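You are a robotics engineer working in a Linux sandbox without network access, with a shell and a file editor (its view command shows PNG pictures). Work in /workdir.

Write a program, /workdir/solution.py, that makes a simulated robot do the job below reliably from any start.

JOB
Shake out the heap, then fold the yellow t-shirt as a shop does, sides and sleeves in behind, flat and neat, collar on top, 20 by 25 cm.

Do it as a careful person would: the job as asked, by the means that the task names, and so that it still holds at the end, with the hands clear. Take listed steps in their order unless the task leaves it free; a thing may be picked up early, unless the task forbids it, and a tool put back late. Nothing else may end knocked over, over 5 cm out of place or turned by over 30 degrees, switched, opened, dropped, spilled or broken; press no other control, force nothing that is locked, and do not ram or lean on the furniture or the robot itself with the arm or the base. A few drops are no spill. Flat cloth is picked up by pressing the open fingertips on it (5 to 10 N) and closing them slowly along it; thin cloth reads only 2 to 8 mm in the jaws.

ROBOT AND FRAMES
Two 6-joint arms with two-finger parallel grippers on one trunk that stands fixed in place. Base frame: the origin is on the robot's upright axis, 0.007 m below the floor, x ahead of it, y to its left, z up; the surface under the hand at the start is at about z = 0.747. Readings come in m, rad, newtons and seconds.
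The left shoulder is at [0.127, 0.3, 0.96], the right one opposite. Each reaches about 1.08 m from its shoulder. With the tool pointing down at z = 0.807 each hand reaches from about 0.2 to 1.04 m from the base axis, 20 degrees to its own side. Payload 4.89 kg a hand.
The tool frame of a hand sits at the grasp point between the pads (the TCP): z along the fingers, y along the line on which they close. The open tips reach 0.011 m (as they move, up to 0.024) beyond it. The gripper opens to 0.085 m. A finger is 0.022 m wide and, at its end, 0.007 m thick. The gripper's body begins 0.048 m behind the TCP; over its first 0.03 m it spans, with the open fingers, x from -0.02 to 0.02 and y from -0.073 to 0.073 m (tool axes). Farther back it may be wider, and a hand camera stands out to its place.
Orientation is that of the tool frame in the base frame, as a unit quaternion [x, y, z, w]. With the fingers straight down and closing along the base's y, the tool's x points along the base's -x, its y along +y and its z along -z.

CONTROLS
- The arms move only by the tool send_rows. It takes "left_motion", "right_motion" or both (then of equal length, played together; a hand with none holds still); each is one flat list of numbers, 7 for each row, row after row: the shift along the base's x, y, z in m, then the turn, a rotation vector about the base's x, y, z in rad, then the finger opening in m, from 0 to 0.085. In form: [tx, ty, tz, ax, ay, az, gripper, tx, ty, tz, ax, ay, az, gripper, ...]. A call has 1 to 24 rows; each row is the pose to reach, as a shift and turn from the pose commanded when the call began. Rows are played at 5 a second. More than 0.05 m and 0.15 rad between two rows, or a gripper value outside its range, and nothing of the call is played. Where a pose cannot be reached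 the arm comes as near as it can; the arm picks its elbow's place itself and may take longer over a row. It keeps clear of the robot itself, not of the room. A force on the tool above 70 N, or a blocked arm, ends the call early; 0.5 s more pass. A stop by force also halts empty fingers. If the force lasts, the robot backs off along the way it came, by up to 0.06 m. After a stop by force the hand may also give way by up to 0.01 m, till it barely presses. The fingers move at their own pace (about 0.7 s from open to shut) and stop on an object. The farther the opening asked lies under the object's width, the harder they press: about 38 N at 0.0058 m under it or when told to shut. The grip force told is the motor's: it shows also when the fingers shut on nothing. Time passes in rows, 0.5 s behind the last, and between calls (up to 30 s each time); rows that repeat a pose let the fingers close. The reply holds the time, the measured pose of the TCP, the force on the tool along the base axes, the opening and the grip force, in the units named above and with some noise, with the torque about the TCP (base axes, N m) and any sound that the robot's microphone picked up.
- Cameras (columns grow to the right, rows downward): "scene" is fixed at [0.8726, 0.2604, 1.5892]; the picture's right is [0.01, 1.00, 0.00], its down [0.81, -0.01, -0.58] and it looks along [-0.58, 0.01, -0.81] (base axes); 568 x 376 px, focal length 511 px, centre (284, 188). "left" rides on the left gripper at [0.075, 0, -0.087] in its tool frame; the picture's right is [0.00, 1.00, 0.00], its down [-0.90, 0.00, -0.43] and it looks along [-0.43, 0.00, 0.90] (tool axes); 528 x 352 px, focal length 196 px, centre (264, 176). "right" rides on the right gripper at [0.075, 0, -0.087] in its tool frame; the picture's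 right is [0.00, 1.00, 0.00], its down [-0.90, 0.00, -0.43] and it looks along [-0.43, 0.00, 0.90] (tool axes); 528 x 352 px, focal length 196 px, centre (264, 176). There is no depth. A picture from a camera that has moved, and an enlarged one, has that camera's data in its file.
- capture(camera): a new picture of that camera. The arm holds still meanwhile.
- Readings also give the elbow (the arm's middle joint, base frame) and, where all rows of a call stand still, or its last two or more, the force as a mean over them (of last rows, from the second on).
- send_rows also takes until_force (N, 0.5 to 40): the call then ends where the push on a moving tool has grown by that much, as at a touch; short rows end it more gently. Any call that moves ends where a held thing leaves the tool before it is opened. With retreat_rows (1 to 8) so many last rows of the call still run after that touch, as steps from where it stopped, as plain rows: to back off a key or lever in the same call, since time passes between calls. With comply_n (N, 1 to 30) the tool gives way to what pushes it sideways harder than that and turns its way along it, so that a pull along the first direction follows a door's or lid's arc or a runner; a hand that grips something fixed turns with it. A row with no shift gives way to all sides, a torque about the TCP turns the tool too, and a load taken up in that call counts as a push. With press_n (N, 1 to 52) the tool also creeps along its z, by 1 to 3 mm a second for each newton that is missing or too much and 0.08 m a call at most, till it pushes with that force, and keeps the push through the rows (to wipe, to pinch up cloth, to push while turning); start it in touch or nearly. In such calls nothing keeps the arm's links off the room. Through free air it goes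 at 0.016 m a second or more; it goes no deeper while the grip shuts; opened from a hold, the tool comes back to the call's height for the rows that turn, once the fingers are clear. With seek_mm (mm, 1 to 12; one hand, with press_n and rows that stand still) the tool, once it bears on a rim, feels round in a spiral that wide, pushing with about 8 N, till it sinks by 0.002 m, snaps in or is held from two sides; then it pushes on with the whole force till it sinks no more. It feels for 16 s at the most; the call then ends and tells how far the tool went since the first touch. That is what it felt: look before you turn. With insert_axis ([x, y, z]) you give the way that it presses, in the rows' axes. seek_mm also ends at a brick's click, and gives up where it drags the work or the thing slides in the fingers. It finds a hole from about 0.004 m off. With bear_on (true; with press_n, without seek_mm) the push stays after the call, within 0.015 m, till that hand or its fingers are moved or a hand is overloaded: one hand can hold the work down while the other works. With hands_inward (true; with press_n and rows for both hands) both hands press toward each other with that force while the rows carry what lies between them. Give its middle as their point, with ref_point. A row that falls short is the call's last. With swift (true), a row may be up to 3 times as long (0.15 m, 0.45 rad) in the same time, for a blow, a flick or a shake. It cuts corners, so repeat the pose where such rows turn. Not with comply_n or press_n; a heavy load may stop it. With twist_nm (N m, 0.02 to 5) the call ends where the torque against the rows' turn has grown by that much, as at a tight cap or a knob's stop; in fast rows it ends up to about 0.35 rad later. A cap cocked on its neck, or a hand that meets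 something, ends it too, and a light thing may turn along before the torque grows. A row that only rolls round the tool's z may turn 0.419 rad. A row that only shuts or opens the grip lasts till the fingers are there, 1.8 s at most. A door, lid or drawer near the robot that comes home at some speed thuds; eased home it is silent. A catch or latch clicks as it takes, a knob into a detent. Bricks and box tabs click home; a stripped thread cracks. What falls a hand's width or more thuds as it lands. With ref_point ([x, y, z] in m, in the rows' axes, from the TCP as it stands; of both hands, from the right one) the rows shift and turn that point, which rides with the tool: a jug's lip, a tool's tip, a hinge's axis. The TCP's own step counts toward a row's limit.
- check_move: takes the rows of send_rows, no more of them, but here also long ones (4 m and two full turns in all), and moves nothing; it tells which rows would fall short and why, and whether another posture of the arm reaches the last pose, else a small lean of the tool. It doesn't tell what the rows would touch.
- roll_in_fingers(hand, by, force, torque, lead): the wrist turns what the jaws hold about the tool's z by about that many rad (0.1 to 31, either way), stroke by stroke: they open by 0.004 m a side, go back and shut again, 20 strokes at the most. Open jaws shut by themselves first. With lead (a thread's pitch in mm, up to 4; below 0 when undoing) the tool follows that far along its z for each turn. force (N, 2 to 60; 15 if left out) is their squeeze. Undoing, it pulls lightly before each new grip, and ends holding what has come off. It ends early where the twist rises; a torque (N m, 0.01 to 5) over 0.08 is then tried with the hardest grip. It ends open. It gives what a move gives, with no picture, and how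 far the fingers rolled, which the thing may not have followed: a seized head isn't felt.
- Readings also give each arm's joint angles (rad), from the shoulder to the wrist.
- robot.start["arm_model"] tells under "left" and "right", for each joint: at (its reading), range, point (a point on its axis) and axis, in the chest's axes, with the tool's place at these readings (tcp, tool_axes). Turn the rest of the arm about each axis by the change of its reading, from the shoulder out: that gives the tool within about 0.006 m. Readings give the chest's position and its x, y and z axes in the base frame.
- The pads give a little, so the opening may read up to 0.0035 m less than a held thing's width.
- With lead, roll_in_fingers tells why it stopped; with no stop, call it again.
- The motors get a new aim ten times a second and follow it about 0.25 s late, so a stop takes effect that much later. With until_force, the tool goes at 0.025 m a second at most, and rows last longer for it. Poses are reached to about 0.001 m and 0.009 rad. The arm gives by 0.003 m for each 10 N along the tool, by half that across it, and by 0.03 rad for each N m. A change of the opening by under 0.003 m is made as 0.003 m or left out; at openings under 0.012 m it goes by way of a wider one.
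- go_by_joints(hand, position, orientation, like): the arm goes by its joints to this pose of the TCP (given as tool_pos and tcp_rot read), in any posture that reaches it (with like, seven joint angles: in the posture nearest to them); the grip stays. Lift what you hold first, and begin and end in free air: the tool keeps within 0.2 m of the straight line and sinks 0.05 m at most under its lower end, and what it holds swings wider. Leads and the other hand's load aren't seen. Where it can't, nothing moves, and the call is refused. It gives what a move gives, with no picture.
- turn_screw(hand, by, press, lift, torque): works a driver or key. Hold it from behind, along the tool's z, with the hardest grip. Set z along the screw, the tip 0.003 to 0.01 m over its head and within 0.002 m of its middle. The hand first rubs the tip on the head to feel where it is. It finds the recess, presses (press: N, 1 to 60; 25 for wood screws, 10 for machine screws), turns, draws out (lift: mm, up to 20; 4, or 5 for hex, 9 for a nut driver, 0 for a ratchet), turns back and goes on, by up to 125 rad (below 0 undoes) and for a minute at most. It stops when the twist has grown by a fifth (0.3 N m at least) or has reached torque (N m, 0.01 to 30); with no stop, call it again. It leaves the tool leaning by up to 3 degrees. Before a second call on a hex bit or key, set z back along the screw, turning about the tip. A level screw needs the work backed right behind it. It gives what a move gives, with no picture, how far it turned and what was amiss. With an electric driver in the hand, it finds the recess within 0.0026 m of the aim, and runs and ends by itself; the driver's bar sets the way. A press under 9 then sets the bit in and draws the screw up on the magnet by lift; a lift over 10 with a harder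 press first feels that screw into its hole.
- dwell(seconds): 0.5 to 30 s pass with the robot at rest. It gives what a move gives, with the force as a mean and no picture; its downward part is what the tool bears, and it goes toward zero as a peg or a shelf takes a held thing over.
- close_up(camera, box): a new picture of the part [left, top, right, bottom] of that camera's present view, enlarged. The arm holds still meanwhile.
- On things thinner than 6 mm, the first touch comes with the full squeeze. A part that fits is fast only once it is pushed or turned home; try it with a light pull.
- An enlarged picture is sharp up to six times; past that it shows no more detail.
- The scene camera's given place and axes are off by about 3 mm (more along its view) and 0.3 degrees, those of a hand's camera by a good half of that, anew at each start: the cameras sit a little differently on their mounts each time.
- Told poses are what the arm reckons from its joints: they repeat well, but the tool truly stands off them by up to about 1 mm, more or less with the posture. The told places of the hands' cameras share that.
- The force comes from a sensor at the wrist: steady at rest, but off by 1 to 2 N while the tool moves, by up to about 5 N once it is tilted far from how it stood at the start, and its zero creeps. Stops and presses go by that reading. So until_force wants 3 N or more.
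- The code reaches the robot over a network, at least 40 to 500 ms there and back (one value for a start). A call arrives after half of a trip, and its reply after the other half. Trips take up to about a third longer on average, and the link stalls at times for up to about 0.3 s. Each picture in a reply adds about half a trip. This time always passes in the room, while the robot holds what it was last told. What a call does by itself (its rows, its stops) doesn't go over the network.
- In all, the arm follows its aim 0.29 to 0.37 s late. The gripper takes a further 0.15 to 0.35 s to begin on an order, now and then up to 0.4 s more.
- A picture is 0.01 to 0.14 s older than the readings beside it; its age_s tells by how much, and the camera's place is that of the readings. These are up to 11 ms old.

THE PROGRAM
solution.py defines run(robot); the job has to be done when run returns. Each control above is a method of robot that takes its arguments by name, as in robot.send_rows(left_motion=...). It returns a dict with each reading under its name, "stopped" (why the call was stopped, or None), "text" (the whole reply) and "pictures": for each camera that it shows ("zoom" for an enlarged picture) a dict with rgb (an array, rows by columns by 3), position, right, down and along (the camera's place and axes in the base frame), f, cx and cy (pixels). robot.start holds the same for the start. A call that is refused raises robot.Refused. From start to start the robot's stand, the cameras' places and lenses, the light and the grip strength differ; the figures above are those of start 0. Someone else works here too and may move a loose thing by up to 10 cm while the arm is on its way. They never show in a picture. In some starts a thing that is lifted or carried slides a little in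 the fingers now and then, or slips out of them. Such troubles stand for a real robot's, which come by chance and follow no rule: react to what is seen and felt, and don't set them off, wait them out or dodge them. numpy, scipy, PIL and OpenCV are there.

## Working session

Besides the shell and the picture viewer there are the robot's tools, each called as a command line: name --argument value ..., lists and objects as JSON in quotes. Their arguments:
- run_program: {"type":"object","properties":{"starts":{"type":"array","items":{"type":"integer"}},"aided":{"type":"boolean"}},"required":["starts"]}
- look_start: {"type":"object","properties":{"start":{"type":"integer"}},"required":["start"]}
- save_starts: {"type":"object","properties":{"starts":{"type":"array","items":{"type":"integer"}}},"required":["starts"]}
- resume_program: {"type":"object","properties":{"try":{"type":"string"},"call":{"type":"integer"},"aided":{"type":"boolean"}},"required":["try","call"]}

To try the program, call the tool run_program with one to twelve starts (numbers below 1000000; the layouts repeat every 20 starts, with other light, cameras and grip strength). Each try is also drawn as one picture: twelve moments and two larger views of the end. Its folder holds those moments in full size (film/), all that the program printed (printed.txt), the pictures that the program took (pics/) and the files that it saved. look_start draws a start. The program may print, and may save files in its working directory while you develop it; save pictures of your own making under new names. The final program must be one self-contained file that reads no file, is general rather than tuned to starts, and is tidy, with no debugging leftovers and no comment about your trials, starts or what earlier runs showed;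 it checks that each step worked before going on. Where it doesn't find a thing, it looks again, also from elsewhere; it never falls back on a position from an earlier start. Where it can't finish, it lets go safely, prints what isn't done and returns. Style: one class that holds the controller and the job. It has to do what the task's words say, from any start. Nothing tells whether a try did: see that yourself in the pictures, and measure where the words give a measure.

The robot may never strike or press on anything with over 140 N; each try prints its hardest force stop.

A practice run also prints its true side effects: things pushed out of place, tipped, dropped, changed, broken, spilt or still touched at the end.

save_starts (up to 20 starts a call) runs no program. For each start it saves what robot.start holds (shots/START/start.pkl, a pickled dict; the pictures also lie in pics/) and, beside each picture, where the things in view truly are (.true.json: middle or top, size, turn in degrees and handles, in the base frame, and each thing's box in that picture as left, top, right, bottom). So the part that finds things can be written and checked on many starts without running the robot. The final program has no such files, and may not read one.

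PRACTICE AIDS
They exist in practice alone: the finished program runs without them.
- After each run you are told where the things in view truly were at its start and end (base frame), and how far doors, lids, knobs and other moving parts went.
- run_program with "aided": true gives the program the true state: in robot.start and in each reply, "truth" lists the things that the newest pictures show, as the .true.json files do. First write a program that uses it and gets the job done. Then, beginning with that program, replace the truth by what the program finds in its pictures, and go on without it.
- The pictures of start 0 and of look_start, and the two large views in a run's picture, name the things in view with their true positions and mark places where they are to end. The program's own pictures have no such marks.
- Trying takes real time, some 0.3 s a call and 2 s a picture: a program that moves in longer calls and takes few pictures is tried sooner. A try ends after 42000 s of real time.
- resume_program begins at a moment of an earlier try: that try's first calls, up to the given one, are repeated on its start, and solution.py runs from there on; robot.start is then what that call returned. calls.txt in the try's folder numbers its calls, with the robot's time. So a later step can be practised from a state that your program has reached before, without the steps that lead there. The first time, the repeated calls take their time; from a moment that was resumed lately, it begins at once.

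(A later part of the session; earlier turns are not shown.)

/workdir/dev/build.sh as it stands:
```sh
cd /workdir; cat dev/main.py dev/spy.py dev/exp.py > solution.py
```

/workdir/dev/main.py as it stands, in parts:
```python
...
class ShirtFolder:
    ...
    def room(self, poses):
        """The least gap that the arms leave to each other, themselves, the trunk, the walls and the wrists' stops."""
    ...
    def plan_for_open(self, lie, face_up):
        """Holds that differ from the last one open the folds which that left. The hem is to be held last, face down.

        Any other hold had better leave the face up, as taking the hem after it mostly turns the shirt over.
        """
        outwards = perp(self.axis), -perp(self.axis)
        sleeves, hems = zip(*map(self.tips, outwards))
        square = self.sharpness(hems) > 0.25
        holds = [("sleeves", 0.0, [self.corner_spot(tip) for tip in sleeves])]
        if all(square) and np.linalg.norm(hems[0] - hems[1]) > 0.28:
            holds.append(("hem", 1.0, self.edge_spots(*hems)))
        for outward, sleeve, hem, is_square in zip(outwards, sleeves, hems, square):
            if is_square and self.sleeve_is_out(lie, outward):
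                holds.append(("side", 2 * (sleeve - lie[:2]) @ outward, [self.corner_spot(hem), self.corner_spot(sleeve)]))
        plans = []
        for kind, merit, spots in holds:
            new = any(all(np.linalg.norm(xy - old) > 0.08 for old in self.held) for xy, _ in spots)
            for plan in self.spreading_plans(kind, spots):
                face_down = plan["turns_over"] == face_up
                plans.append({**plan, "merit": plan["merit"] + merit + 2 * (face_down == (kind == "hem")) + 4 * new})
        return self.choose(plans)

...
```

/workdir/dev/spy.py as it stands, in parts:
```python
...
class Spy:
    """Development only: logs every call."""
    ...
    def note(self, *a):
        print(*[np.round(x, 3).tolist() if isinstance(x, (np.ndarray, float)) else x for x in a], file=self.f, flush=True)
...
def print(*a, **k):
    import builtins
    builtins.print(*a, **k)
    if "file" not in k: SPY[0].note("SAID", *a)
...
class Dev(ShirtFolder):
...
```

View /workdir/dev/o.png

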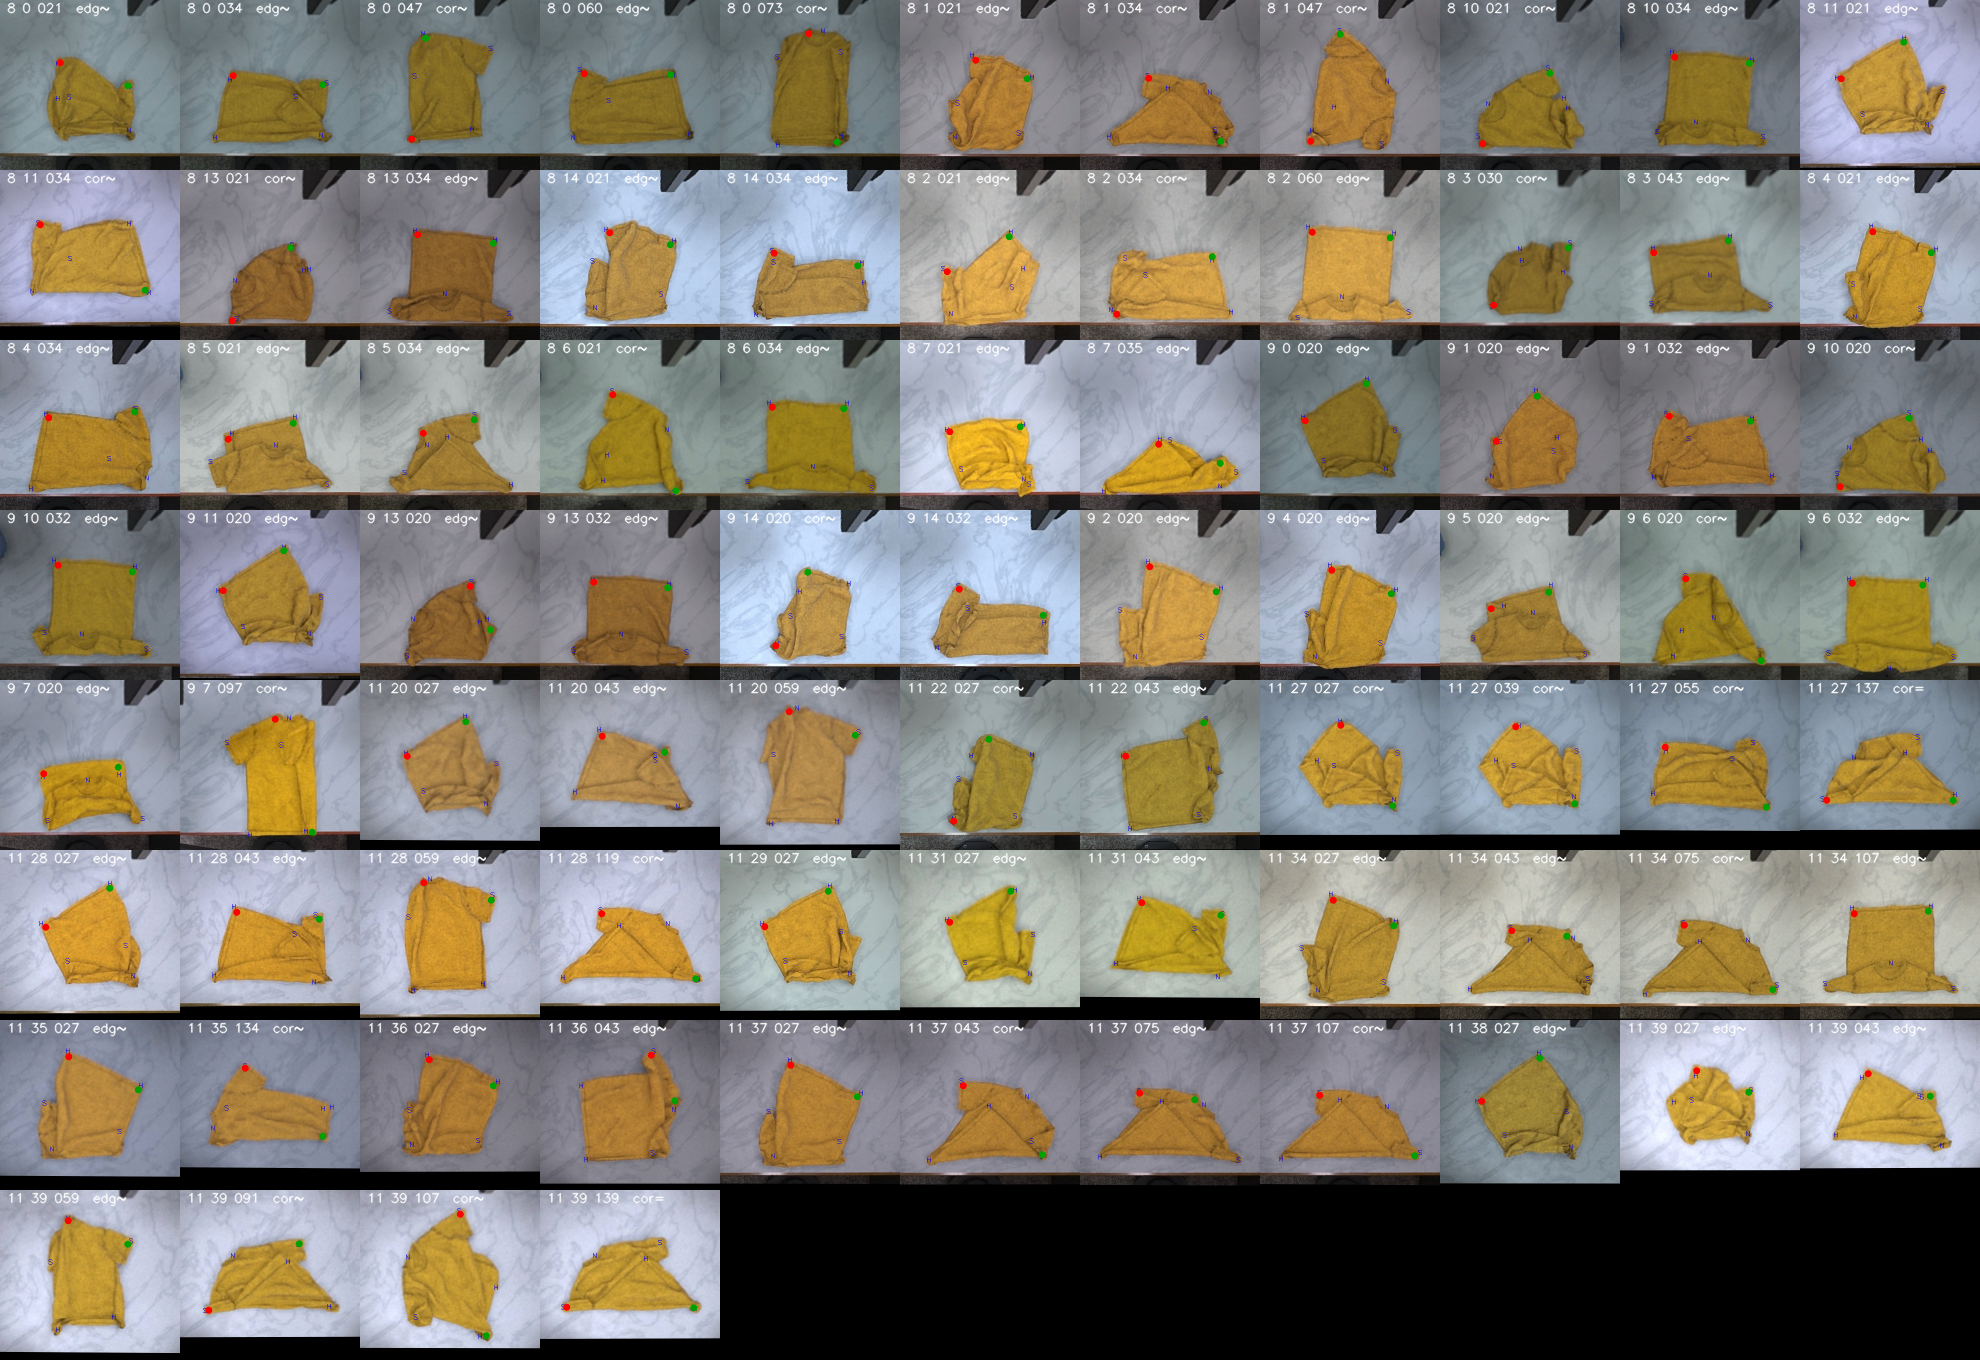

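View /workdir/dev/o2.png

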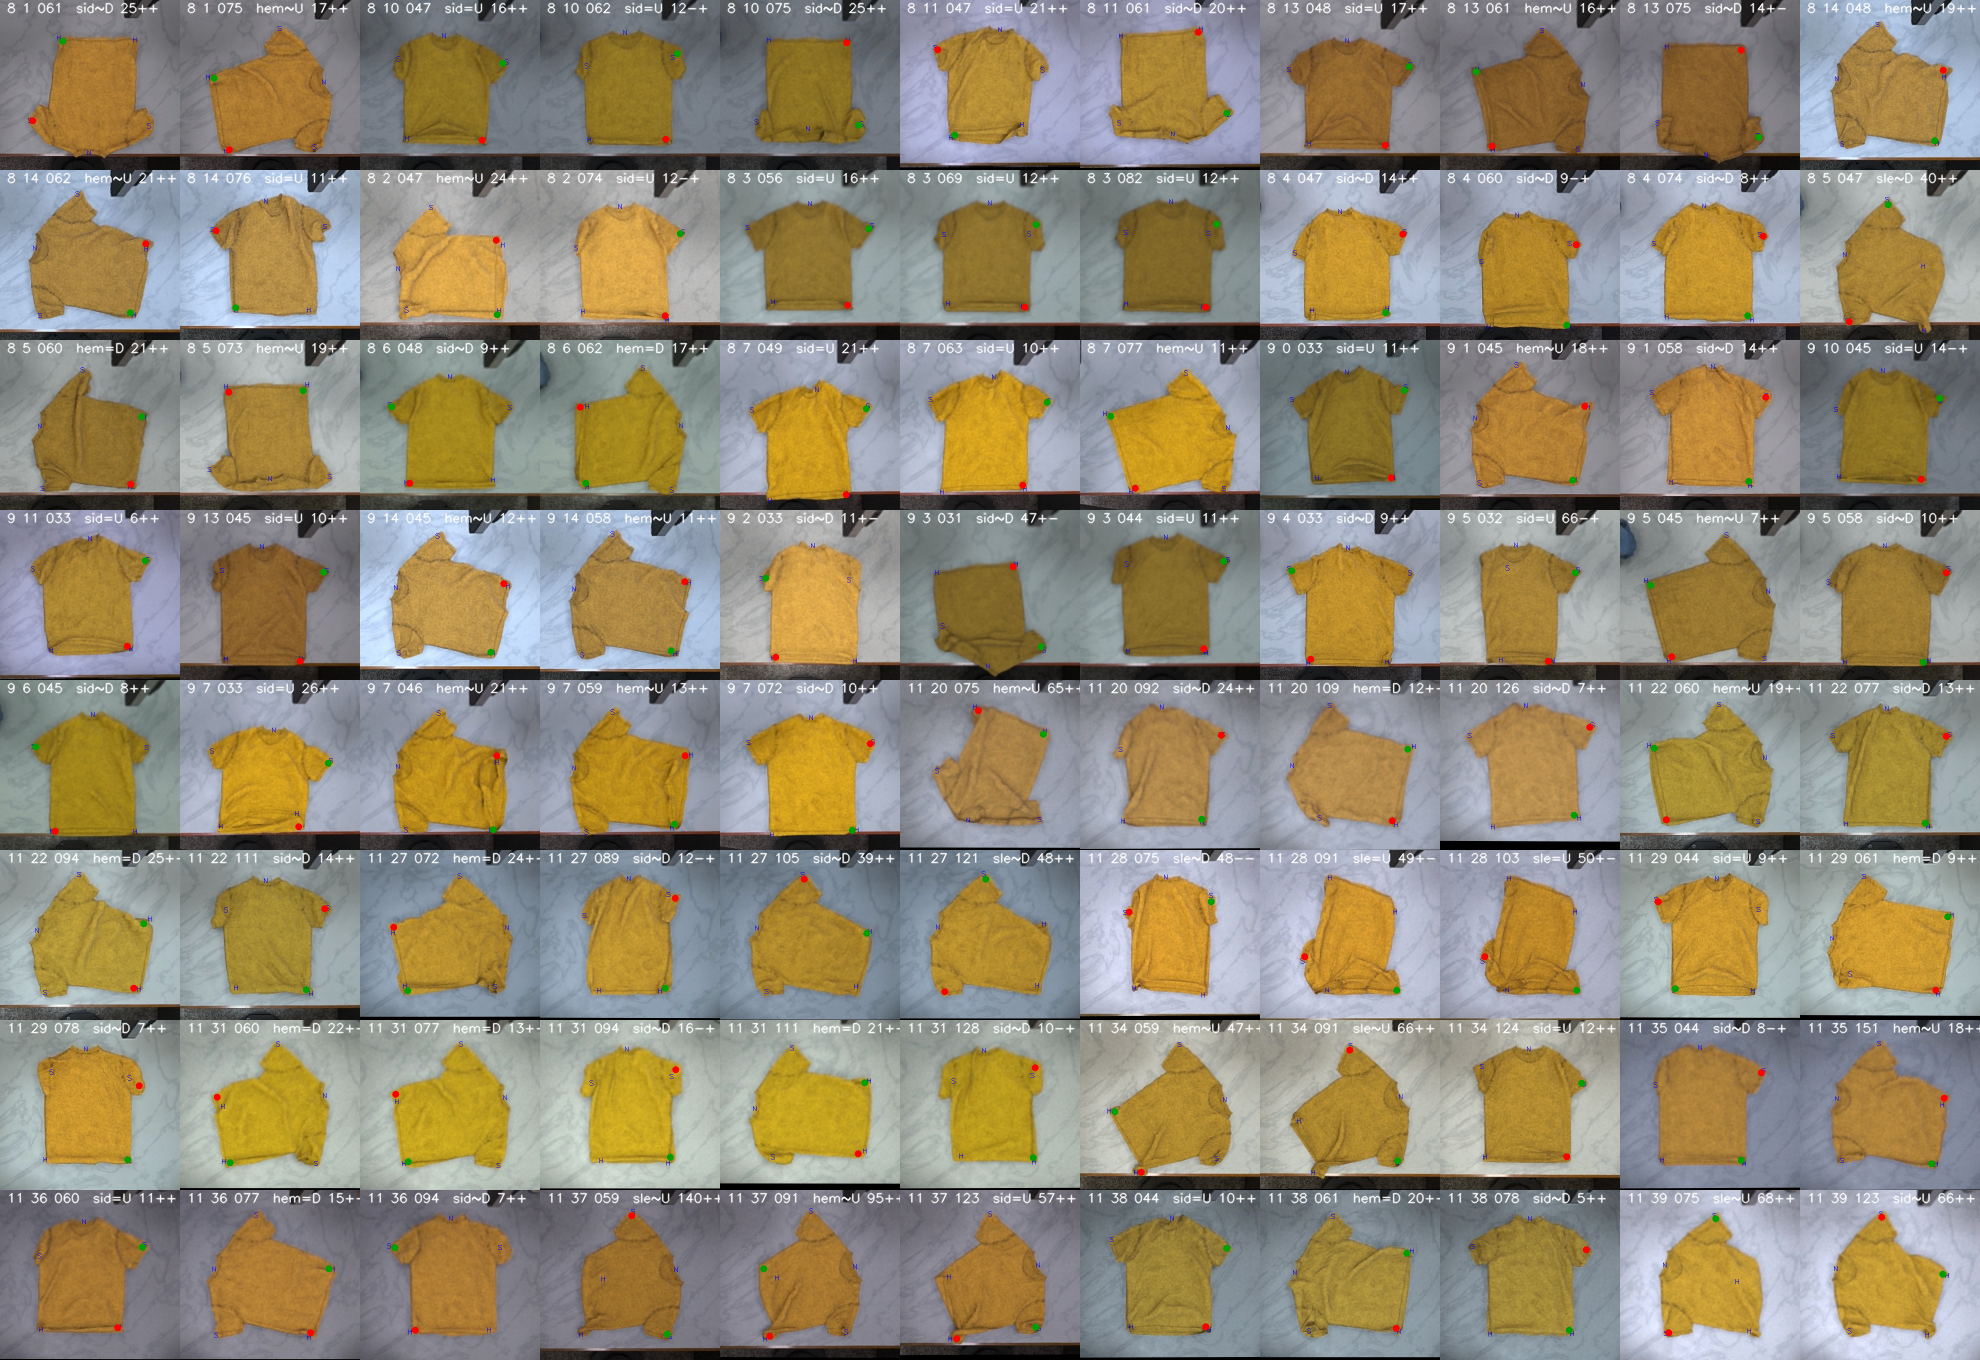

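```bash
cd /workdir && sed -i 's/square = self.sharpness(hems) > 0.25/square = self.sharpness(hems) > (0.25 if self.share() > 0.83 else 0.32)/' dev/main.py && cat > dev/exp.py <<'EOF'

CAP = 215
STARTS = [23, 24, 25, 26, 30, 32, 33, 21, 47, 48, 57, 59]
def run(robot):
    k = Dev(Spy(robot))
    i = STARTS.index(k.robot.number) if k.robot.number in STARTS else 0
    v = i % 3
    if v == 0:
        k.TURN = ((0.04, 0.10, 0), (0.0, 0.16, 0), (-0.11, 0.18, 0.15), (0.03, 0.16, 0.5), (0.10, 0.09, 0.7), (0.145, 0.025, 0.85)); k.BITE = 0.04
    if v == 1:
        k.TURN = ((0.03, 0.12, 0), (0.0, 0.19, 0), (-0.12, 0.215, 0.1), (0.02, 0.17, 0.45), (0.09, 0.10, 0.6), (0.13, 0.03, 0.7)); k.BITE = 0.04
    if v == 2:
        k.TURN = ((0.03, 0.12, 0), (-0.01, 0.205, 0), (-0.13, 0.23, 0.1), (-0.01, 0.15, 0.5), (0.105, 0.04, 0.85), (0.135, 0.022, 0.9)); k.BITE = 0.045
    k.LAG = 0.045 * (i // 3 % 2); k.FIRST = int(i % 4 == 3)
    k.note("VARIANT", v, k.LAG, k.FIRST)
    try:
        k.run()
    except TimeoutError:
        print("CAP")
EOF
sh dev/build.sh; (python3 dev/mock.py 2 4 6 > /tmp/a.txt 2>&1 & python3 dev/mock.py 7 11 13 > /tmp/b.txt 2>&1; wait; cat /tmp/a.txt /tmp/b.txt | grep -v "^The shirt is")
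```

```text
2 sim 173.4 awake 108 calls 149 {'room': 0.024, 'stretch': 0.8, 'len': 2.113, 'turn': 3.86} []
    corners False room 0.195 | corners True room 0.154 | side True room 0.11 | hem True room 0.077 | foldsmooth  room 0.166 | fold0  room 0.047 | fold1  room 0.085 | fold2  room 0.024 | fold3  room 0.024 | SAID The shirt is folded to 18.4 by 25.4 cm, collar on top.
4 sim 150.6 awake 91 calls 132 {'room': 0.024, 'stretch': 0.8, 'len': 2.156, 'turn': 4.152} []
    corners True room 0.095 | edge True room 0.12 | hem True room 0.041 | foldsmooth  room 0.162 | fold0  room 0.069 | fold1  room 0.095 | fold2  room 0.024 | fold3  room 0.024 | SAID The shirt is folded to 18.6 by 25.4 cm, collar on top.
6 sim 178.0 awake 112 calls 149 {'room': 0.024, 'stretch': 0.8, 'len': 2.141, 'turn': 4.371} []
    corners False room 0.069 | corners True room 0.115 | side True room 0.143 | hem True room 0.071 | foldsmooth  room 0.182 | fold0  room 0.067 | fold1  room 0.101 | fold2  room 0.024 | fold3  room 0.024 | SAID The shirt is folded to 18.4 by 25.4 cm, collar on top.
7 sim 151.6 awake 90 calls 133 {'room': -0.004, 'stretch': 0.8, 'len': 2.136, 'turn': 3.9} [(39, 'room', -0.004), (41, 'room', -0.004)]
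    corners False room 0.064 | side True room 0.054 | hem True room 0.052 | foldsmooth  room 0.066 | fold0  room 0.089 | fold1  room 0.08 | fold2  room 0.024 | fold3  room 0.024 | SAID The shirt is folded to 18.4 by 25.2 cm, collar on top.
11 sim 173.2 awake 109 calls 149 {'room': 0.024, 'stretch': 0.799, 'len': 2.113, 'turn': 4.542} []
    corners False room 0.073 | corners True room 0.081 | side True room 0.096 | hem True room 0.09 | foldsmooth  room 0.099 | fold0  room 0.084 | fold1  room 0.076 | fold2  room 0.024 | fold3  room 0.024 | SAID The shirt is folded to 18.6 by 25.4 cm, collar on top.
13 sim 148.0 awake 89 calls 133 {'room': 0.024, 'stretch': 0.8, 'len': 2.162, 'turn': 4.029} []
    corners True room 0.129 | side True room 0.108 | hem True room 0.046 | foldsmooth  room 0.082 | fold0  room 0.095 | fold1  room 0.092 | fold2  room 0.024 | fold3  room 0.024 | SAID The shirt is folded to 18.4 by 25.4 cm, collar on top.
```

run_program --starts '[23,24,25,26,30,32,33,21,47,48,57,59]' --aided true

```text
start 23: the program ran to its end; ended at 220 s after 139 calls; force stops 0; side effects: none; picture: runs/012_start23/film.png
truly, at the start (base frame, m): yellow t-shirt middle [0.628, 0.014, 0.776], its own corners (two of the hem, then the upper outer ends) [[0.578, 0.083, 0.747], [0.587, 0.001, 0.742], [0.62, -0.097, 0.742], [0.557, 0.078, 0.742]], the middle of its top edge [0.683, -0.017, 0.743], 17% lying open
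truly, at the end (base frame, m): yellow t-shirt middle [0.522, 0.059, 0.747], its own corners (two of the hem, then the upper outer ends) [[0.774, 0.199, 0.747], [0.71, -0.139, 0.754], [0.395, -0.189, 0.749], [0.442, 0.316, 0.758]], the middle of its top edge [0.519, 0.057, 0.747], 73% lying open
CAP

start 24: the program ran to its end; ended at 219 s after 166 calls; force stops 0; side effects: none; picture: runs/012_start24/film.png
truly, at the start (base frame, m): yellow t-shirt middle [0.546, -0.26, 0.771], its own corners (two of the hem, then the upper outer ends) [[0.624, -0.28, 0.737], [0.546, -0.283, 0.737], [0.548, -0.16, 0.737], [0.591, -0.343, 0.738]], the middle of its top edge [0.466, -0.191, 0.737], 17% lying open
truly, at the end (base frame, m): yellow t-shirt middle [0.596, -0.099, 0.742], its own corners (two of the hem, then the upper outer ends) [[0.38, -0.273, 0.741], [0.623, -0.325, 0.737], [0.861, -0.139, 0.737], [0.432, 0.095, 0.757]], the middle of its top edge [0.687, 0.077, 0.737], 85% lying open
Trouble: the packet measures 20.2 by 26.9 cm and fills 93% of that.
CAP

start 25: the program ran to its end; ended at 305 s after 186 calls; force stops 0; side effects: none; picture: runs/012_start25/film.png
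truly, at the start (base frame, m): yellow t-shirt middle [0.58, -0.225, 0.77], its own corners (two of the hem, then the upper outer ends) [[0.532, -0.226, 0.74], [0.526, -0.266, 0.74], [0.557, -0.331, 0.739], [0.515, -0.153, 0.74]], the middle of its top edge [0.643, -0.304, 0.74], 17% lying open
truly, at the end (base frame, m): yellow t-shirt middle [0.705, -0.13, 0.754], its own corners (two of the hem, then the upper outer ends) [[0.649, -0.152, 0.74], [0.675, -0.082, 0.742], [0.63, -0.148, 0.756], [0.642, -0.105, 0.739]], the middle of its top edge [0.568, -0.094, 0.747], 29% lying open
Trouble: the packet measures 22.3 by 26.3 cm and fills 87% of that.
CAP

start 26: the program ran to its end; ended at 277 s after 152 calls; force stops 0; side effects: none; picture: runs/012_start26/film.png
truly, at the start (base frame, m): yellow t-shirt middle [0.59, -0.222, 0.783], its own corners (two of the hem, then the upper outer ends) [[0.592, -0.251, 0.748], [0.506, -0.221, 0.751], [0.548, -0.231, 0.767], [0.547, -0.316, 0.757]], the middle of its top edge [0.591, -0.139, 0.794], 17% lying open
truly, at the end (base frame, m): yellow t-shirt middle [0.749, -0.077, 0.761], its own corners (two of the hem, then the upper outer ends) [[0.646, -0.09, 0.756], [0.682, -0.006, 0.768], [0.733, -0.093, 0.757], [0.738, -0.047, 0.768]], the middle of its top edge [0.66, -0.057, 0.748], 25% lying open
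Trouble: the packet measures 20.8 by 23.0 cm and fills 93% of that.
CAP

start 30: the program ran to its end; ended at 301 s after 170 calls; force stops 0; side effects: none; picture: runs/012_start30/film.png
truly, at the start (base frame, m): yellow t-shirt middle [0.554, -0.184, 0.783], its own corners (two of the hem, then the upper outer ends) [[0.475, -0.163, 0.747], [0.564, -0.167, 0.746], [0.604, -0.177, 0.746], [0.6, -0.112, 0.746]], the middle of its top edge [0.646, -0.205, 0.751], 16% lying open
truly, at the end (base frame, m): yellow t-shirt middle [0.698, -0.112, 0.761], its own corners (two of the hem, then the upper outer ends) [[0.666, -0.149, 0.746], [0.659, -0.057, 0.753], [0.618, -0.15, 0.751], [0.658, -0.079, 0.746]], the middle of its top edge [0.584, -0.088, 0.747], 28% lying open
Trouble: the collar does not show on top.
CAP

start 32: the program ran to its end; ended at 151 s after 115 calls; force stops 0; side effects: none; picture: runs/012_start32/film.png
truly, at the start (base frame, m): yellow t-shirt middle [0.461, 0.102, 0.766], its own corners (two of the hem, then the upper outer ends) [[0.541, 0.096, 0.733], [0.465, 0.079, 0.732], [0.446, 0.2, 0.732], [0.519, 0.028, 0.734]], the middle of its top edge [0.37, 0.157, 0.732], 17% lying open
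truly, at the end (base frame, m): yellow t-shirt middle [0.646, 0.097, 0.746], its own corners (two of the hem, then the upper outer ends) [[0.592, 0.044, 0.738], [0.6, 0.141, 0.735], [0.596, 0.066, 0.748], [0.632, 0.133, 0.755]], the middle of its top edge [0.524, 0.102, 0.733], 29% lying open
The shirt is folded to 20.9 by 25.4 cm, collar on top.

start 33: the program ran to its end; ended at 222 s after 169 calls; force stops 0; side effects: none; picture: runs/012_start33/film.png
truly, at the start (base frame, m): yellow t-shirt middle [0.558, 0.23, 0.775], its own corners (two of the hem, then the upper outer ends) [[0.524, 0.297, 0.747], [0.523, 0.201, 0.742], [0.597, 0.125, 0.742], [0.48, 0.314, 0.742]], the middle of its top edge [0.547, 0.299, 0.742], 17% lying open
truly, at the end (base frame, m): yellow t-shirt middle [0.726, 0.123, 0.759], its own corners (two of the hem, then the upper outer ends) [[0.658, 0.085, 0.756], [0.644, 0.144, 0.752], [0.704, 0.076, 0.765], [0.671, 0.137, 0.761]], the middle of its top edge [0.668, 0.112, 0.742], 24% lying open
Trouble: the packet measures 20.7 by 21.5 cm and fills 93% of that.
CAP

start 21: the program ran to its end; ended at 134 s after 100 calls; force stops 0; side effects: none; picture: runs/012_start21/film.png
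truly, at the start (base frame, m): yellow t-shirt middle [0.539, 0.138, 0.776], its own corners (two of the hem, then the upper outer ends) [[0.62, 0.14, 0.742], [0.546, 0.115, 0.742], [0.515, 0.234, 0.741], [0.605, 0.07, 0.743]], the middle of its top edge [0.444, 0.183, 0.742], 17% lying open
truly, at the end (base frame, m): yellow t-shirt middle [0.718, 0.097, 0.753], its own corners (two of the hem, then the upper outer ends) [[0.626, 0.021, 0.742], [0.62, 0.153, 0.748], [0.643, 0.073, 0.748], [0.674, 0.104, 0.746]], the middle of its top edge [0.612, 0.081, 0.742], 27% lying open
The shirt is folded to 21.0 by 24.2 cm, collar on top.

start 47: the program ran to its end; ended at 272 s after 190 calls; force stops 0; side effects: none; picture: runs/012_start47/film.png
truly, at the start (base frame, m): yellow t-shirt middle [0.533, 0.211, 0.781], its own corners (two of the hem, then the upper outer ends) [[0.453, 0.202, 0.747], [0.525, 0.233, 0.747], [0.566, 0.117, 0.747], [0.461, 0.273, 0.748]], the middle of its top edge [0.632, 0.174, 0.747], 17% lying open; blue jeans middle [0.65, 0.818, 0.78], its own corners (two of the hem, then the upper outer ends) [[0.808, 0.9, 0.769], [0.659, 0.921, 0.772], [0.554, 0.903, 0.748], [0.623, 0.816, 0.752]], the middle of its top edge [0.563, 0.819, 0.747], 24% lying open
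truly, at the end (base frame, m): yellow t-shirt middle [0.64, 0.158, 0.755], its own corners (two of the hem, then the upper outer ends) [[0.43, 0.084, 0.767], [0.442, 0.142, 0.755], [0.792, 0.167, 0.768], [0.711, 0.231, 0.769]], the middle of its top edge [0.831, 0.173, 0.747], 47% lying open
Trouble: the second side did not fold in straight.
CAP

start 48: the program ran to its end; ended at 267 s after 153 calls; force stops 0; side effects: none; picture: runs/012_start48/film.png
truly, at the start (base frame, m): yellow t-shirt middle [0.567, 0.173, 0.771], its own corners (two of the hem, then the upper outer ends) [[0.487, 0.172, 0.738], [0.561, 0.195, 0.737], [0.59, 0.076, 0.737], [0.502, 0.241, 0.739]], the middle of its top edge [0.662, 0.126, 0.737], 17% lying open
truly, at the end (base frame, m): yellow t-shirt middle [0.736, 0.082, 0.75], its own corners (two of the hem, then the upper outer ends) [[0.673, 0.042, 0.747], [0.654, 0.126, 0.744], [0.715, 0.028, 0.756], [0.655, 0.077, 0.755]], the middle of its top edge [0.665, 0.078, 0.737], 24% lying open
Trouble: the packet measures 19.8 by 22.4 cm and fills 92% of that.
CAP

start 57: the program ran to its end; ended at 235 s after 147 calls; force stops 0; side effects: none; picture: runs/012_start57/film.png
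truly, at the start (base frame, m): yellow t-shirt middle [0.587, -0.019, 0.768], its own corners (two of the hem, then the upper outer ends) [[0.666, -0.03, 0.734], [0.589, -0.042, 0.734], [0.579, 0.081, 0.734], [0.64, -0.097, 0.735]], the middle of its top edge [0.501, 0.042, 0.734], 17% lying open; blue jeans middle [0.874, 0.557, 0.767], its own corners (two of the hem, then the upper outer ends) [[1.047, 0.596, 0.756], [0.908, 0.655, 0.759], [0.802, 0.663, 0.735], [0.847, 0.562, 0.739]], the middle of its top edge [0.79, 0.58, 0.734], 24% lying open
truly, at the end (base frame, m): yellow t-shirt middle [0.567, 0.048, 0.741], its own corners (two of the hem, then the upper outer ends) [[0.449, -0.111, 0.734], [0.549, -0.165, 0.734], [0.813, -0.032, 0.74], [0.435, 0.255, 0.757]], the middle of its top edge [0.678, 0.213, 0.738], 74% lying open
Trouble: the second side did not fold in straight.
CAP

start 59: the program ran to its end; ended at 188 s after 134 calls; force stops 0; side effects: none; picture: runs/012_start59/film.png
truly, at the start (base frame, m): yellow t-shirt middle [0.531, 0.173, 0.78], its own corners (two of the hem, then the upper outer ends) [[0.45, 0.169, 0.747], [0.524, 0.195, 0.747], [0.558, 0.077, 0.746], [0.463, 0.239, 0.748]], the middle of its top edge [0.627, 0.13, 0.747], 17% lying open; blue jeans middle [0.684, 0.772, 0.779], its own corners (two of the hem, then the upper outer ends) [[0.847, 0.844, 0.769], [0.699, 0.875, 0.771], [0.593, 0.862, 0.748], [0.657, 0.771, 0.752]], the middle of its top edge [0.597, 0.778, 0.747], 24% lying open
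truly, at the end (base frame, m): yellow t-shirt middle [0.712, 0.1, 0.761], its own corners (two of the hem, then the upper outer ends) [[0.665, 0.035, 0.759], [0.64, 0.146, 0.753], [0.659, 0.065, 0.767], [0.664, 0.09, 0.752]], the middle of its top edge [0.574, 0.077, 0.751], 29% lying open
The shirt is folded to 21.7 by 26.2 cm, collar on top.
```

```bash
cd /workdir; cat > dev/sum.sh <<'EOF'
cd /workdir; for d in runs/$1; do echo -n "== ${d#runs/} "; grep -E "^(VARIANT|LOOK|TRY|MISSED|SAID|REFUSED|BODY|NECK|PACKET)" $d/log.txt | sed -E 's/TRY //; s/ room.*//; s/LOOK [0-9.]+ \(([0-9.]+), ([0-9]+)\)/[\1,\2]/; s/NECK ([0-9.]+).*/n\1/; s/BODY /b/; s/ True/~/; s/ False/=/; s/PACKET /P/; s/, /,/g' | uniq | tr '\n' ' ' | cut -c1-1300; echo; done
EOF
sh dev/sum.sh '012_*'; cd dev; python3 t_folds.py '012_*' 'v*smooth,v*fold0,v*fold1,v*fold2,z*fold3,z*fold4' 0.0023 2
```

```text
== 012_start21 VARIANT 1 0.0 1 [0.17,121] [0.17,127] corners= [0.65,31] edge~ [0.93,24] b0.008 [0.063,0.073] n0.383 b0.008 [0.063,0.073] fold0  [0.7,28] fold1  [0.51,31] P0.468 0.201 0.933 fold2  [0.27,43] P0.242 0.198 0.92 fold3  [0.27,32] P0.242 0.21 0.913 n0.969 SAID The shirt is folded to 21.0 by 24.2 cm,collar on top. 

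== 012_start23 VARIANT 0 0.0 0 [0.17,112] [0.17,118] corners= MISSED {'right': (0.0302,0.0008),'left': (0.027,0.0048)} [0.17,101] corners~ [0.42,53] corners~ [0.64,37] edge~ [0.92,33] b0.01 [0.066,0.086] n0.953 side= [0.93,27] b0.01 [0.088,0.076] n0.981 hem~ [0.83,33] b0.013 [0.037,0.058] n0.251 side~ [0.78,38] b0.034 [0.059,0.09] n0.741 sleeves~ [0.73,25] SAID CAP 

== 012_start24 VARIANT 1 0.0 0 [0.17,116] [0.17,127] corners= [0.75,40] edge~ [0.95,24] b0.008 [0.085,0.083] n0.319 b0.008 [0.085,0.083] foldsmooth  [0.91,27] b0.012 [0.087,0.099] fold0  [0.67,39] fold1  [0.5,39] P0.465 0.201 0.951 fold2  [0.28,45] P0.248 0.202 0.92 fold3  [0.28,42] P0.269 0.202 0.933 SAID Trouble: the packet measures 20.2 by 26.9 cm and fills 93% of that. [0.28,42] P0.273 0.204 0.926 toss  [0.27,72] corners~ [0.58,45] edge~ [0.85,31] b0.024 [0.081,0.078] n0.98 SAID CAP 

== 012_start25 VARIANT 2 0.0 0 [0.17,85] [0.17,94] corners= [0.55,33] edge~ [0.81,38] b0.023 [-0.024,0.071] n0.975 sleeves~ [0.7,47] edge~ [0.89,34] b0.006 [0.0,0.072] n0.957 side= [0.95,26] b0.007 [0.096,0.068] n0.996 hem~ [0.93,26] b0.007 [0.051,0.079] n0.323 b0.007 [0.051,0.079] foldsmooth  [0.87,30] b0.015 [0.089,0.091] fold0  [0.67,43] fold1  [0.48,38] P0.447 0.203 0.92 fold2  [0.28,48] P0.25 0.195 0.936 fold3  [0.29,43] P0.263 0.223 0.873 SAID Trouble: the packet measures 22.3 by 26.3 cm and fills 87% of that. [0.29,43] P0.266 0.223 0.877 SAID CAP 

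== 012_start26 VARIANT 0 0.045 1 [0.17,118] corners= [0.57,41] edge~ [0.65,30] corners~ [0.58,30] corners~ [0.68,29] edge~ [0.9,25] b0.006 [0.056,0.072] n0.246 b0.006 [0.056,0.072] fold0  [0.73,36] fold1  [0.52,39] P0.483 0.203 0.929 fold2  [0.28,42] P0.237 0.204 0.94 fold3  [0.25,42] P0.23 0.208 0.926 SAID Trouble: the packet measures 20.8 by 23.0 cm and fills 93% of that. [0.25,42] P0.234 0.208 0.941 SAID CAP 

== 012_start30 VARIANT 1 0.045 0 [0.16,114] [0.16,116] corners~ [0.54,57] corners~ [0.73,42] edge~ [0.92,28] b0.015 [0.082,0.059] n0.937 side= [0.94,23] b0.009 [0.08,0.107] n0.977 hem~ [0.95,29] b0.009 [0.087,0.076] n0.226 b0.009 [0.087,0.076] foldsmooth  [0.88,32] b0.013 [0.093,0.094] fold0  [0.67,35] fold1  [0.48,38] P0.453 0.199 0.943 fold2  [0.27,41] P0.246 0.202 0.914 fold3  [0.28,44] P0.254 0.2 0.962 n0.234 SAID Trouble: the collar does not show on top. [0.28,44] P0.258 0.202 0.953 SAID CAP 

== 012_start32 VARIANT 2 0.045 0 [0.17,112] [0.17,128] corners= [0.67,41] edge~ [0.86,36] b0.01 [0.034,0.034] n0.381 b0.01 [0.034,0.034] foldsmooth  [0.88,31] b0.016 [0.062,0.081] fold0  [0.68,34] fold1  [0.49,45] P0.459 0.206 0.91 fold2  [0.28,51] P0.248 0.209 0.898 fold3  [0.29,44] P0.254 0.209 0.901 n0.974 SAID The shirt is folded to 20.9 by 25.4 cm,collar on top. 

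== 012_start33 VARIANT 0 0.0 0 [0.17,97] [0.17,103] corners~ [0.5,61] corners~ [0.67,31] edge~ [0.93,22] b0.007 [0.08,0.088] n0.96 side= [0.95,24] b0.006 [0.095,0.083] n0.976 hem~ [0.93,24] b0.006 [0.072,0.092] n0.299 b0.006 [0.072,0.092] foldsmooth  [0.9,23] b0.01 [0.081,0.097] fold0  [0.7,32] fold1  [0.51,30] P0.469 0.203 0.94 fold2  [0.28,50] P0.241 0.195 0.948 fold3  [0.24,48] P0.215 0.207 0.928 SAID Trouble: the packet measures 20.7 by 21.5 cm and fills 93% of that. [0.24,48] P0.217 0.205 0.931 SAID CAP 

== 012_start47 VARIANT 2 0.0 0 [0.17,126] [0.17,127] corners~ [0.55,48] edge~ [0.87,23] b0.009 [0.073,0.005] n0.963 side= [0.88,38] b0.025 [0.081,0.092] n0.927 hem~ [0.84,26] b0.018 [0.025,0.071] n0.204 side~ [0.91,26] b0.021 [0.066,0.091] n0.957 hem~ [0.79,31] b0.02 [0.034,-0.008] n0.27 sleeves~ [0.71,38] edge~ [0.87,30] b0.008 [0.045,0.035] n0.212 b0.008 [0.045,0.035] foldsmooth  [0.81,29] b0.02 [0.049,0.086] fold0  [0.64,38] fold1  [0.47,40] P0.422 0.2 0.932 SAID Trouble: the second side did not fold in straight. [0.47,40] P0.422 0.202 0.928 SAID CAP 

== 012_start48 VARIANT 0 0.045 0 [0.17,116] [0.17,127] corners~ [0.6,38] edge~ [0.84,25] b0.01 [0.051,0.041] n0.947 side= [0.94,22] b0.01 [0.082,0.091] n0.952 hem~ [0.89,34] b0.007 [0.041,0.046] n0.336 b0.007 [0.041,0.046] foldsmooth  [0.87,26] b0.012 [0.089,0.053] fold0  [0.66,30] fold1  [0.49,40] P0.452 0.189 0.975 fold2  [0.28,46] P0.248 0.186 0.936 fold3  [0.24,45] P0.224 0.198 0.917 SAID Trouble: the packet measures 19.8 by 22.4 cm and fills 92% of that. [0.24,45] P0.227 0.204 0.916 SAID CAP 

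== 012_start57 VARIANT 1 0.045 0 [0.17,114] [0.17,128] corners= [0.61,41] edge~ [0.92,29] b0.01 [0.079,0.075] n0.358 b0.01 [0.079,0.075] foldsmooth  [0.87,27] b0.022 [0.096,0.092] fold0  [0.67,31] fold1  [0.48,38] P0.429 0.203 0.948 SAID Trouble: the second side did not fold in straight. [0.48,38] P0.429 0.203 0.948 toss  [0.29,70] corners~ MISSED {'right': (0.0279,0.0003),'left': (0.0299,0.0041)} [0.29,67] corners= [0.61,33] edge~ [0.74,36] SAID CAP 

== 012_start59 VARIANT 2 0.045 1 [0.17,125] [0.17,127] corners~ [0.63,44] edge~ [0.88,31] b0.011 [0.073,0.061] n0.935 side= [0.95,21] b0.008 [0.08,0.102] n0.972 hem~ [0.93,29] b0.004 [0.084,0.055] n0.242 b0.004 [0.084,0.055] fold0  [0.71,30] fold1  [0.51,38] P0.468 0.2 0.948 fold2  [0.27,44] P0.244 0.198 0.936 fold3  [0.29,41] P0.262 0.217 0.899 n0.995 SAID The shirt is folded to 21.7 by 26.2 cm,collar on top. 
```

View /workdir/dev/o.png

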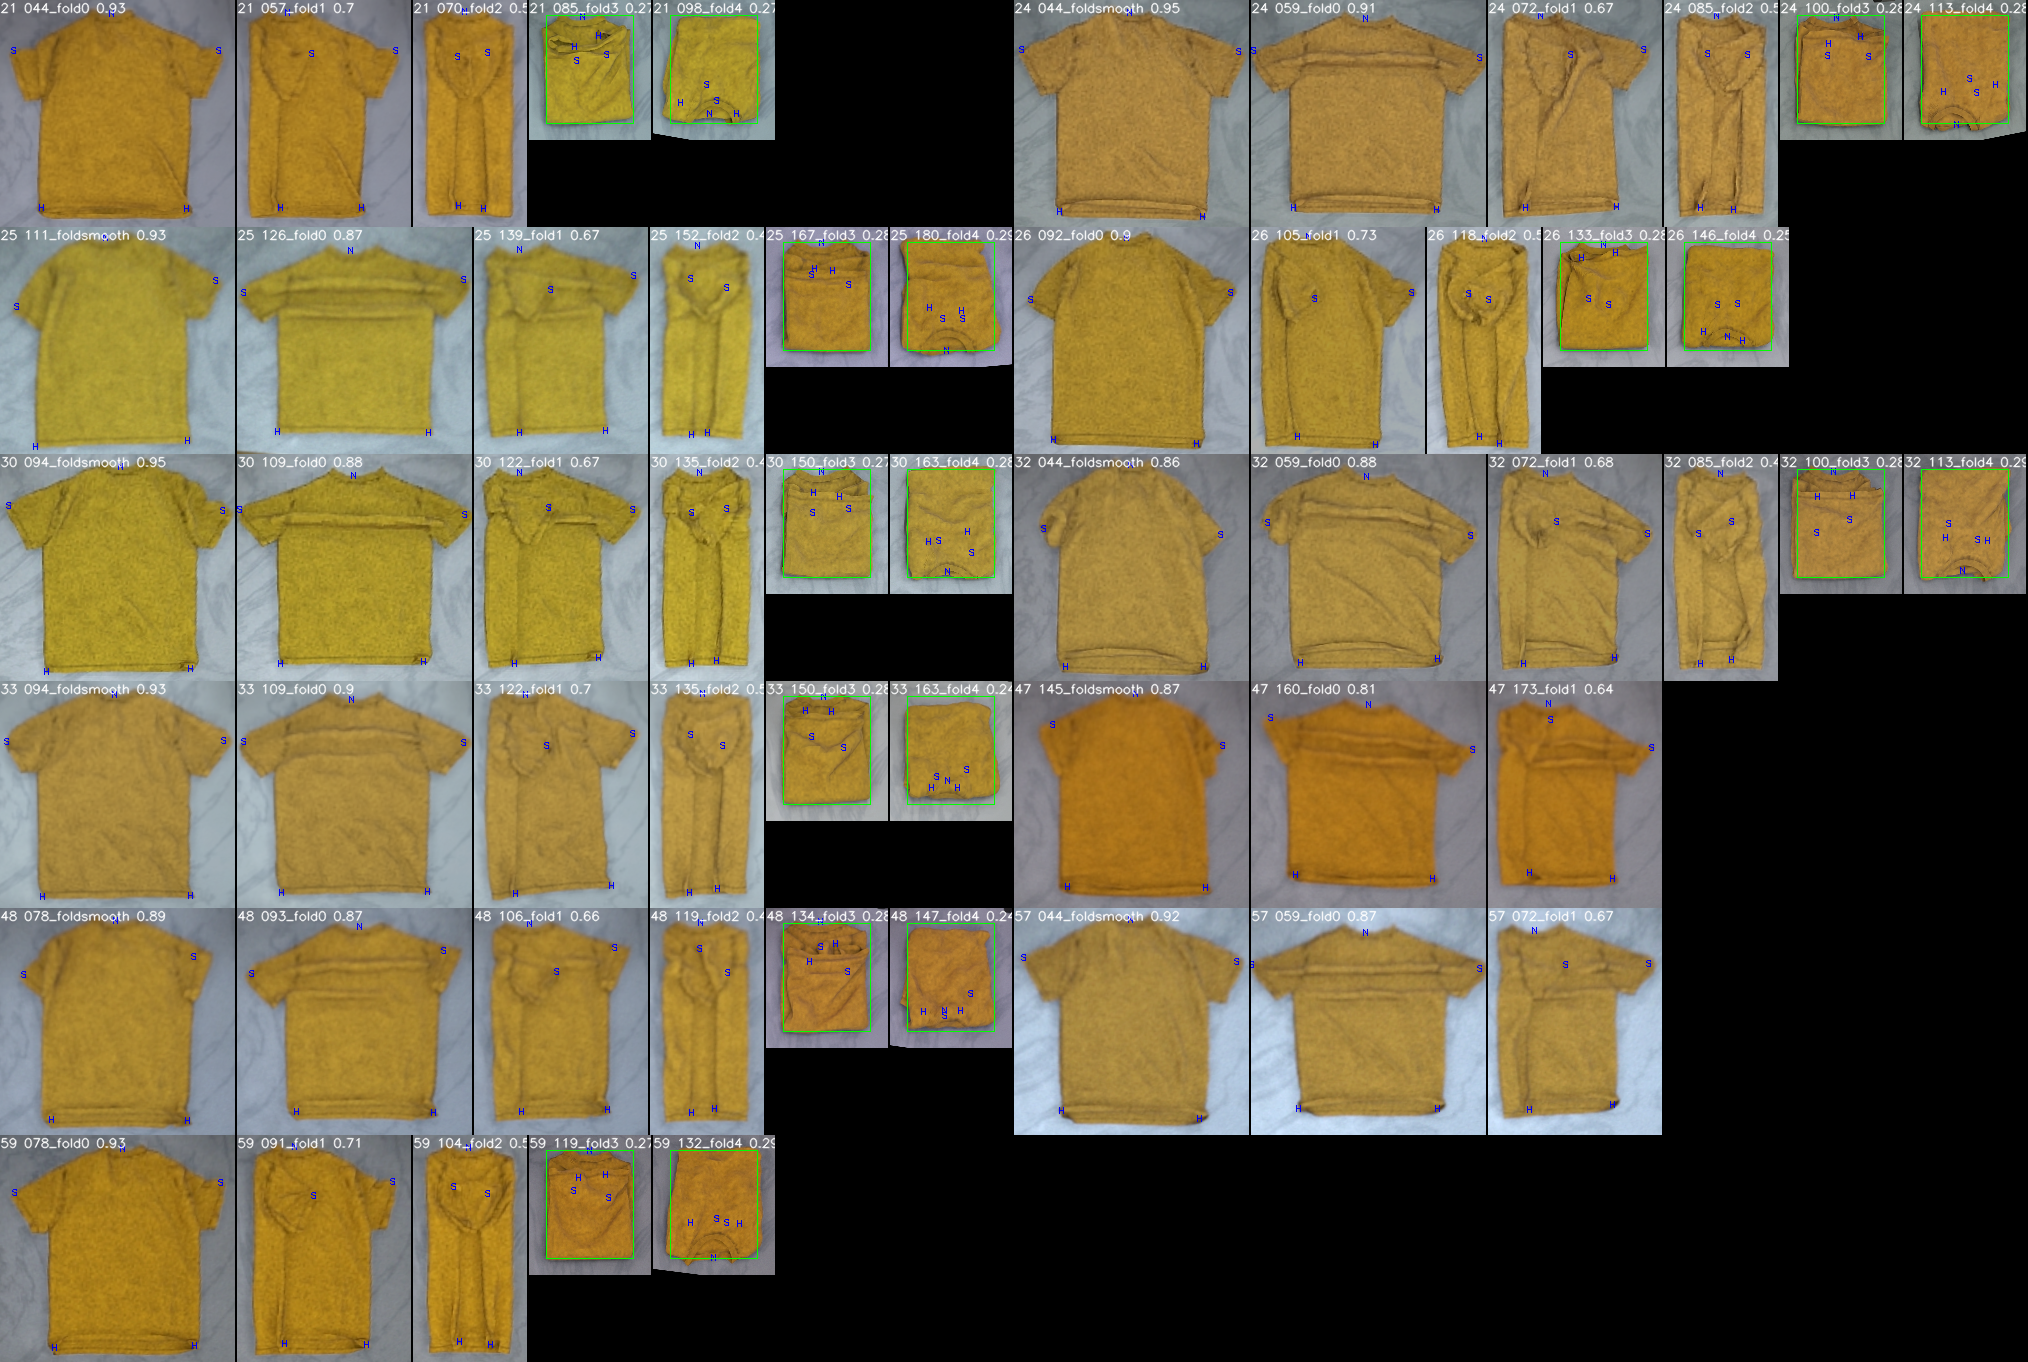

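```bash
cd /workdir/dev; python3 t_folds.py '012_*,011_*' 'z*fold3,z*fold4' 0.0011 4
```

```text
(no output)
```

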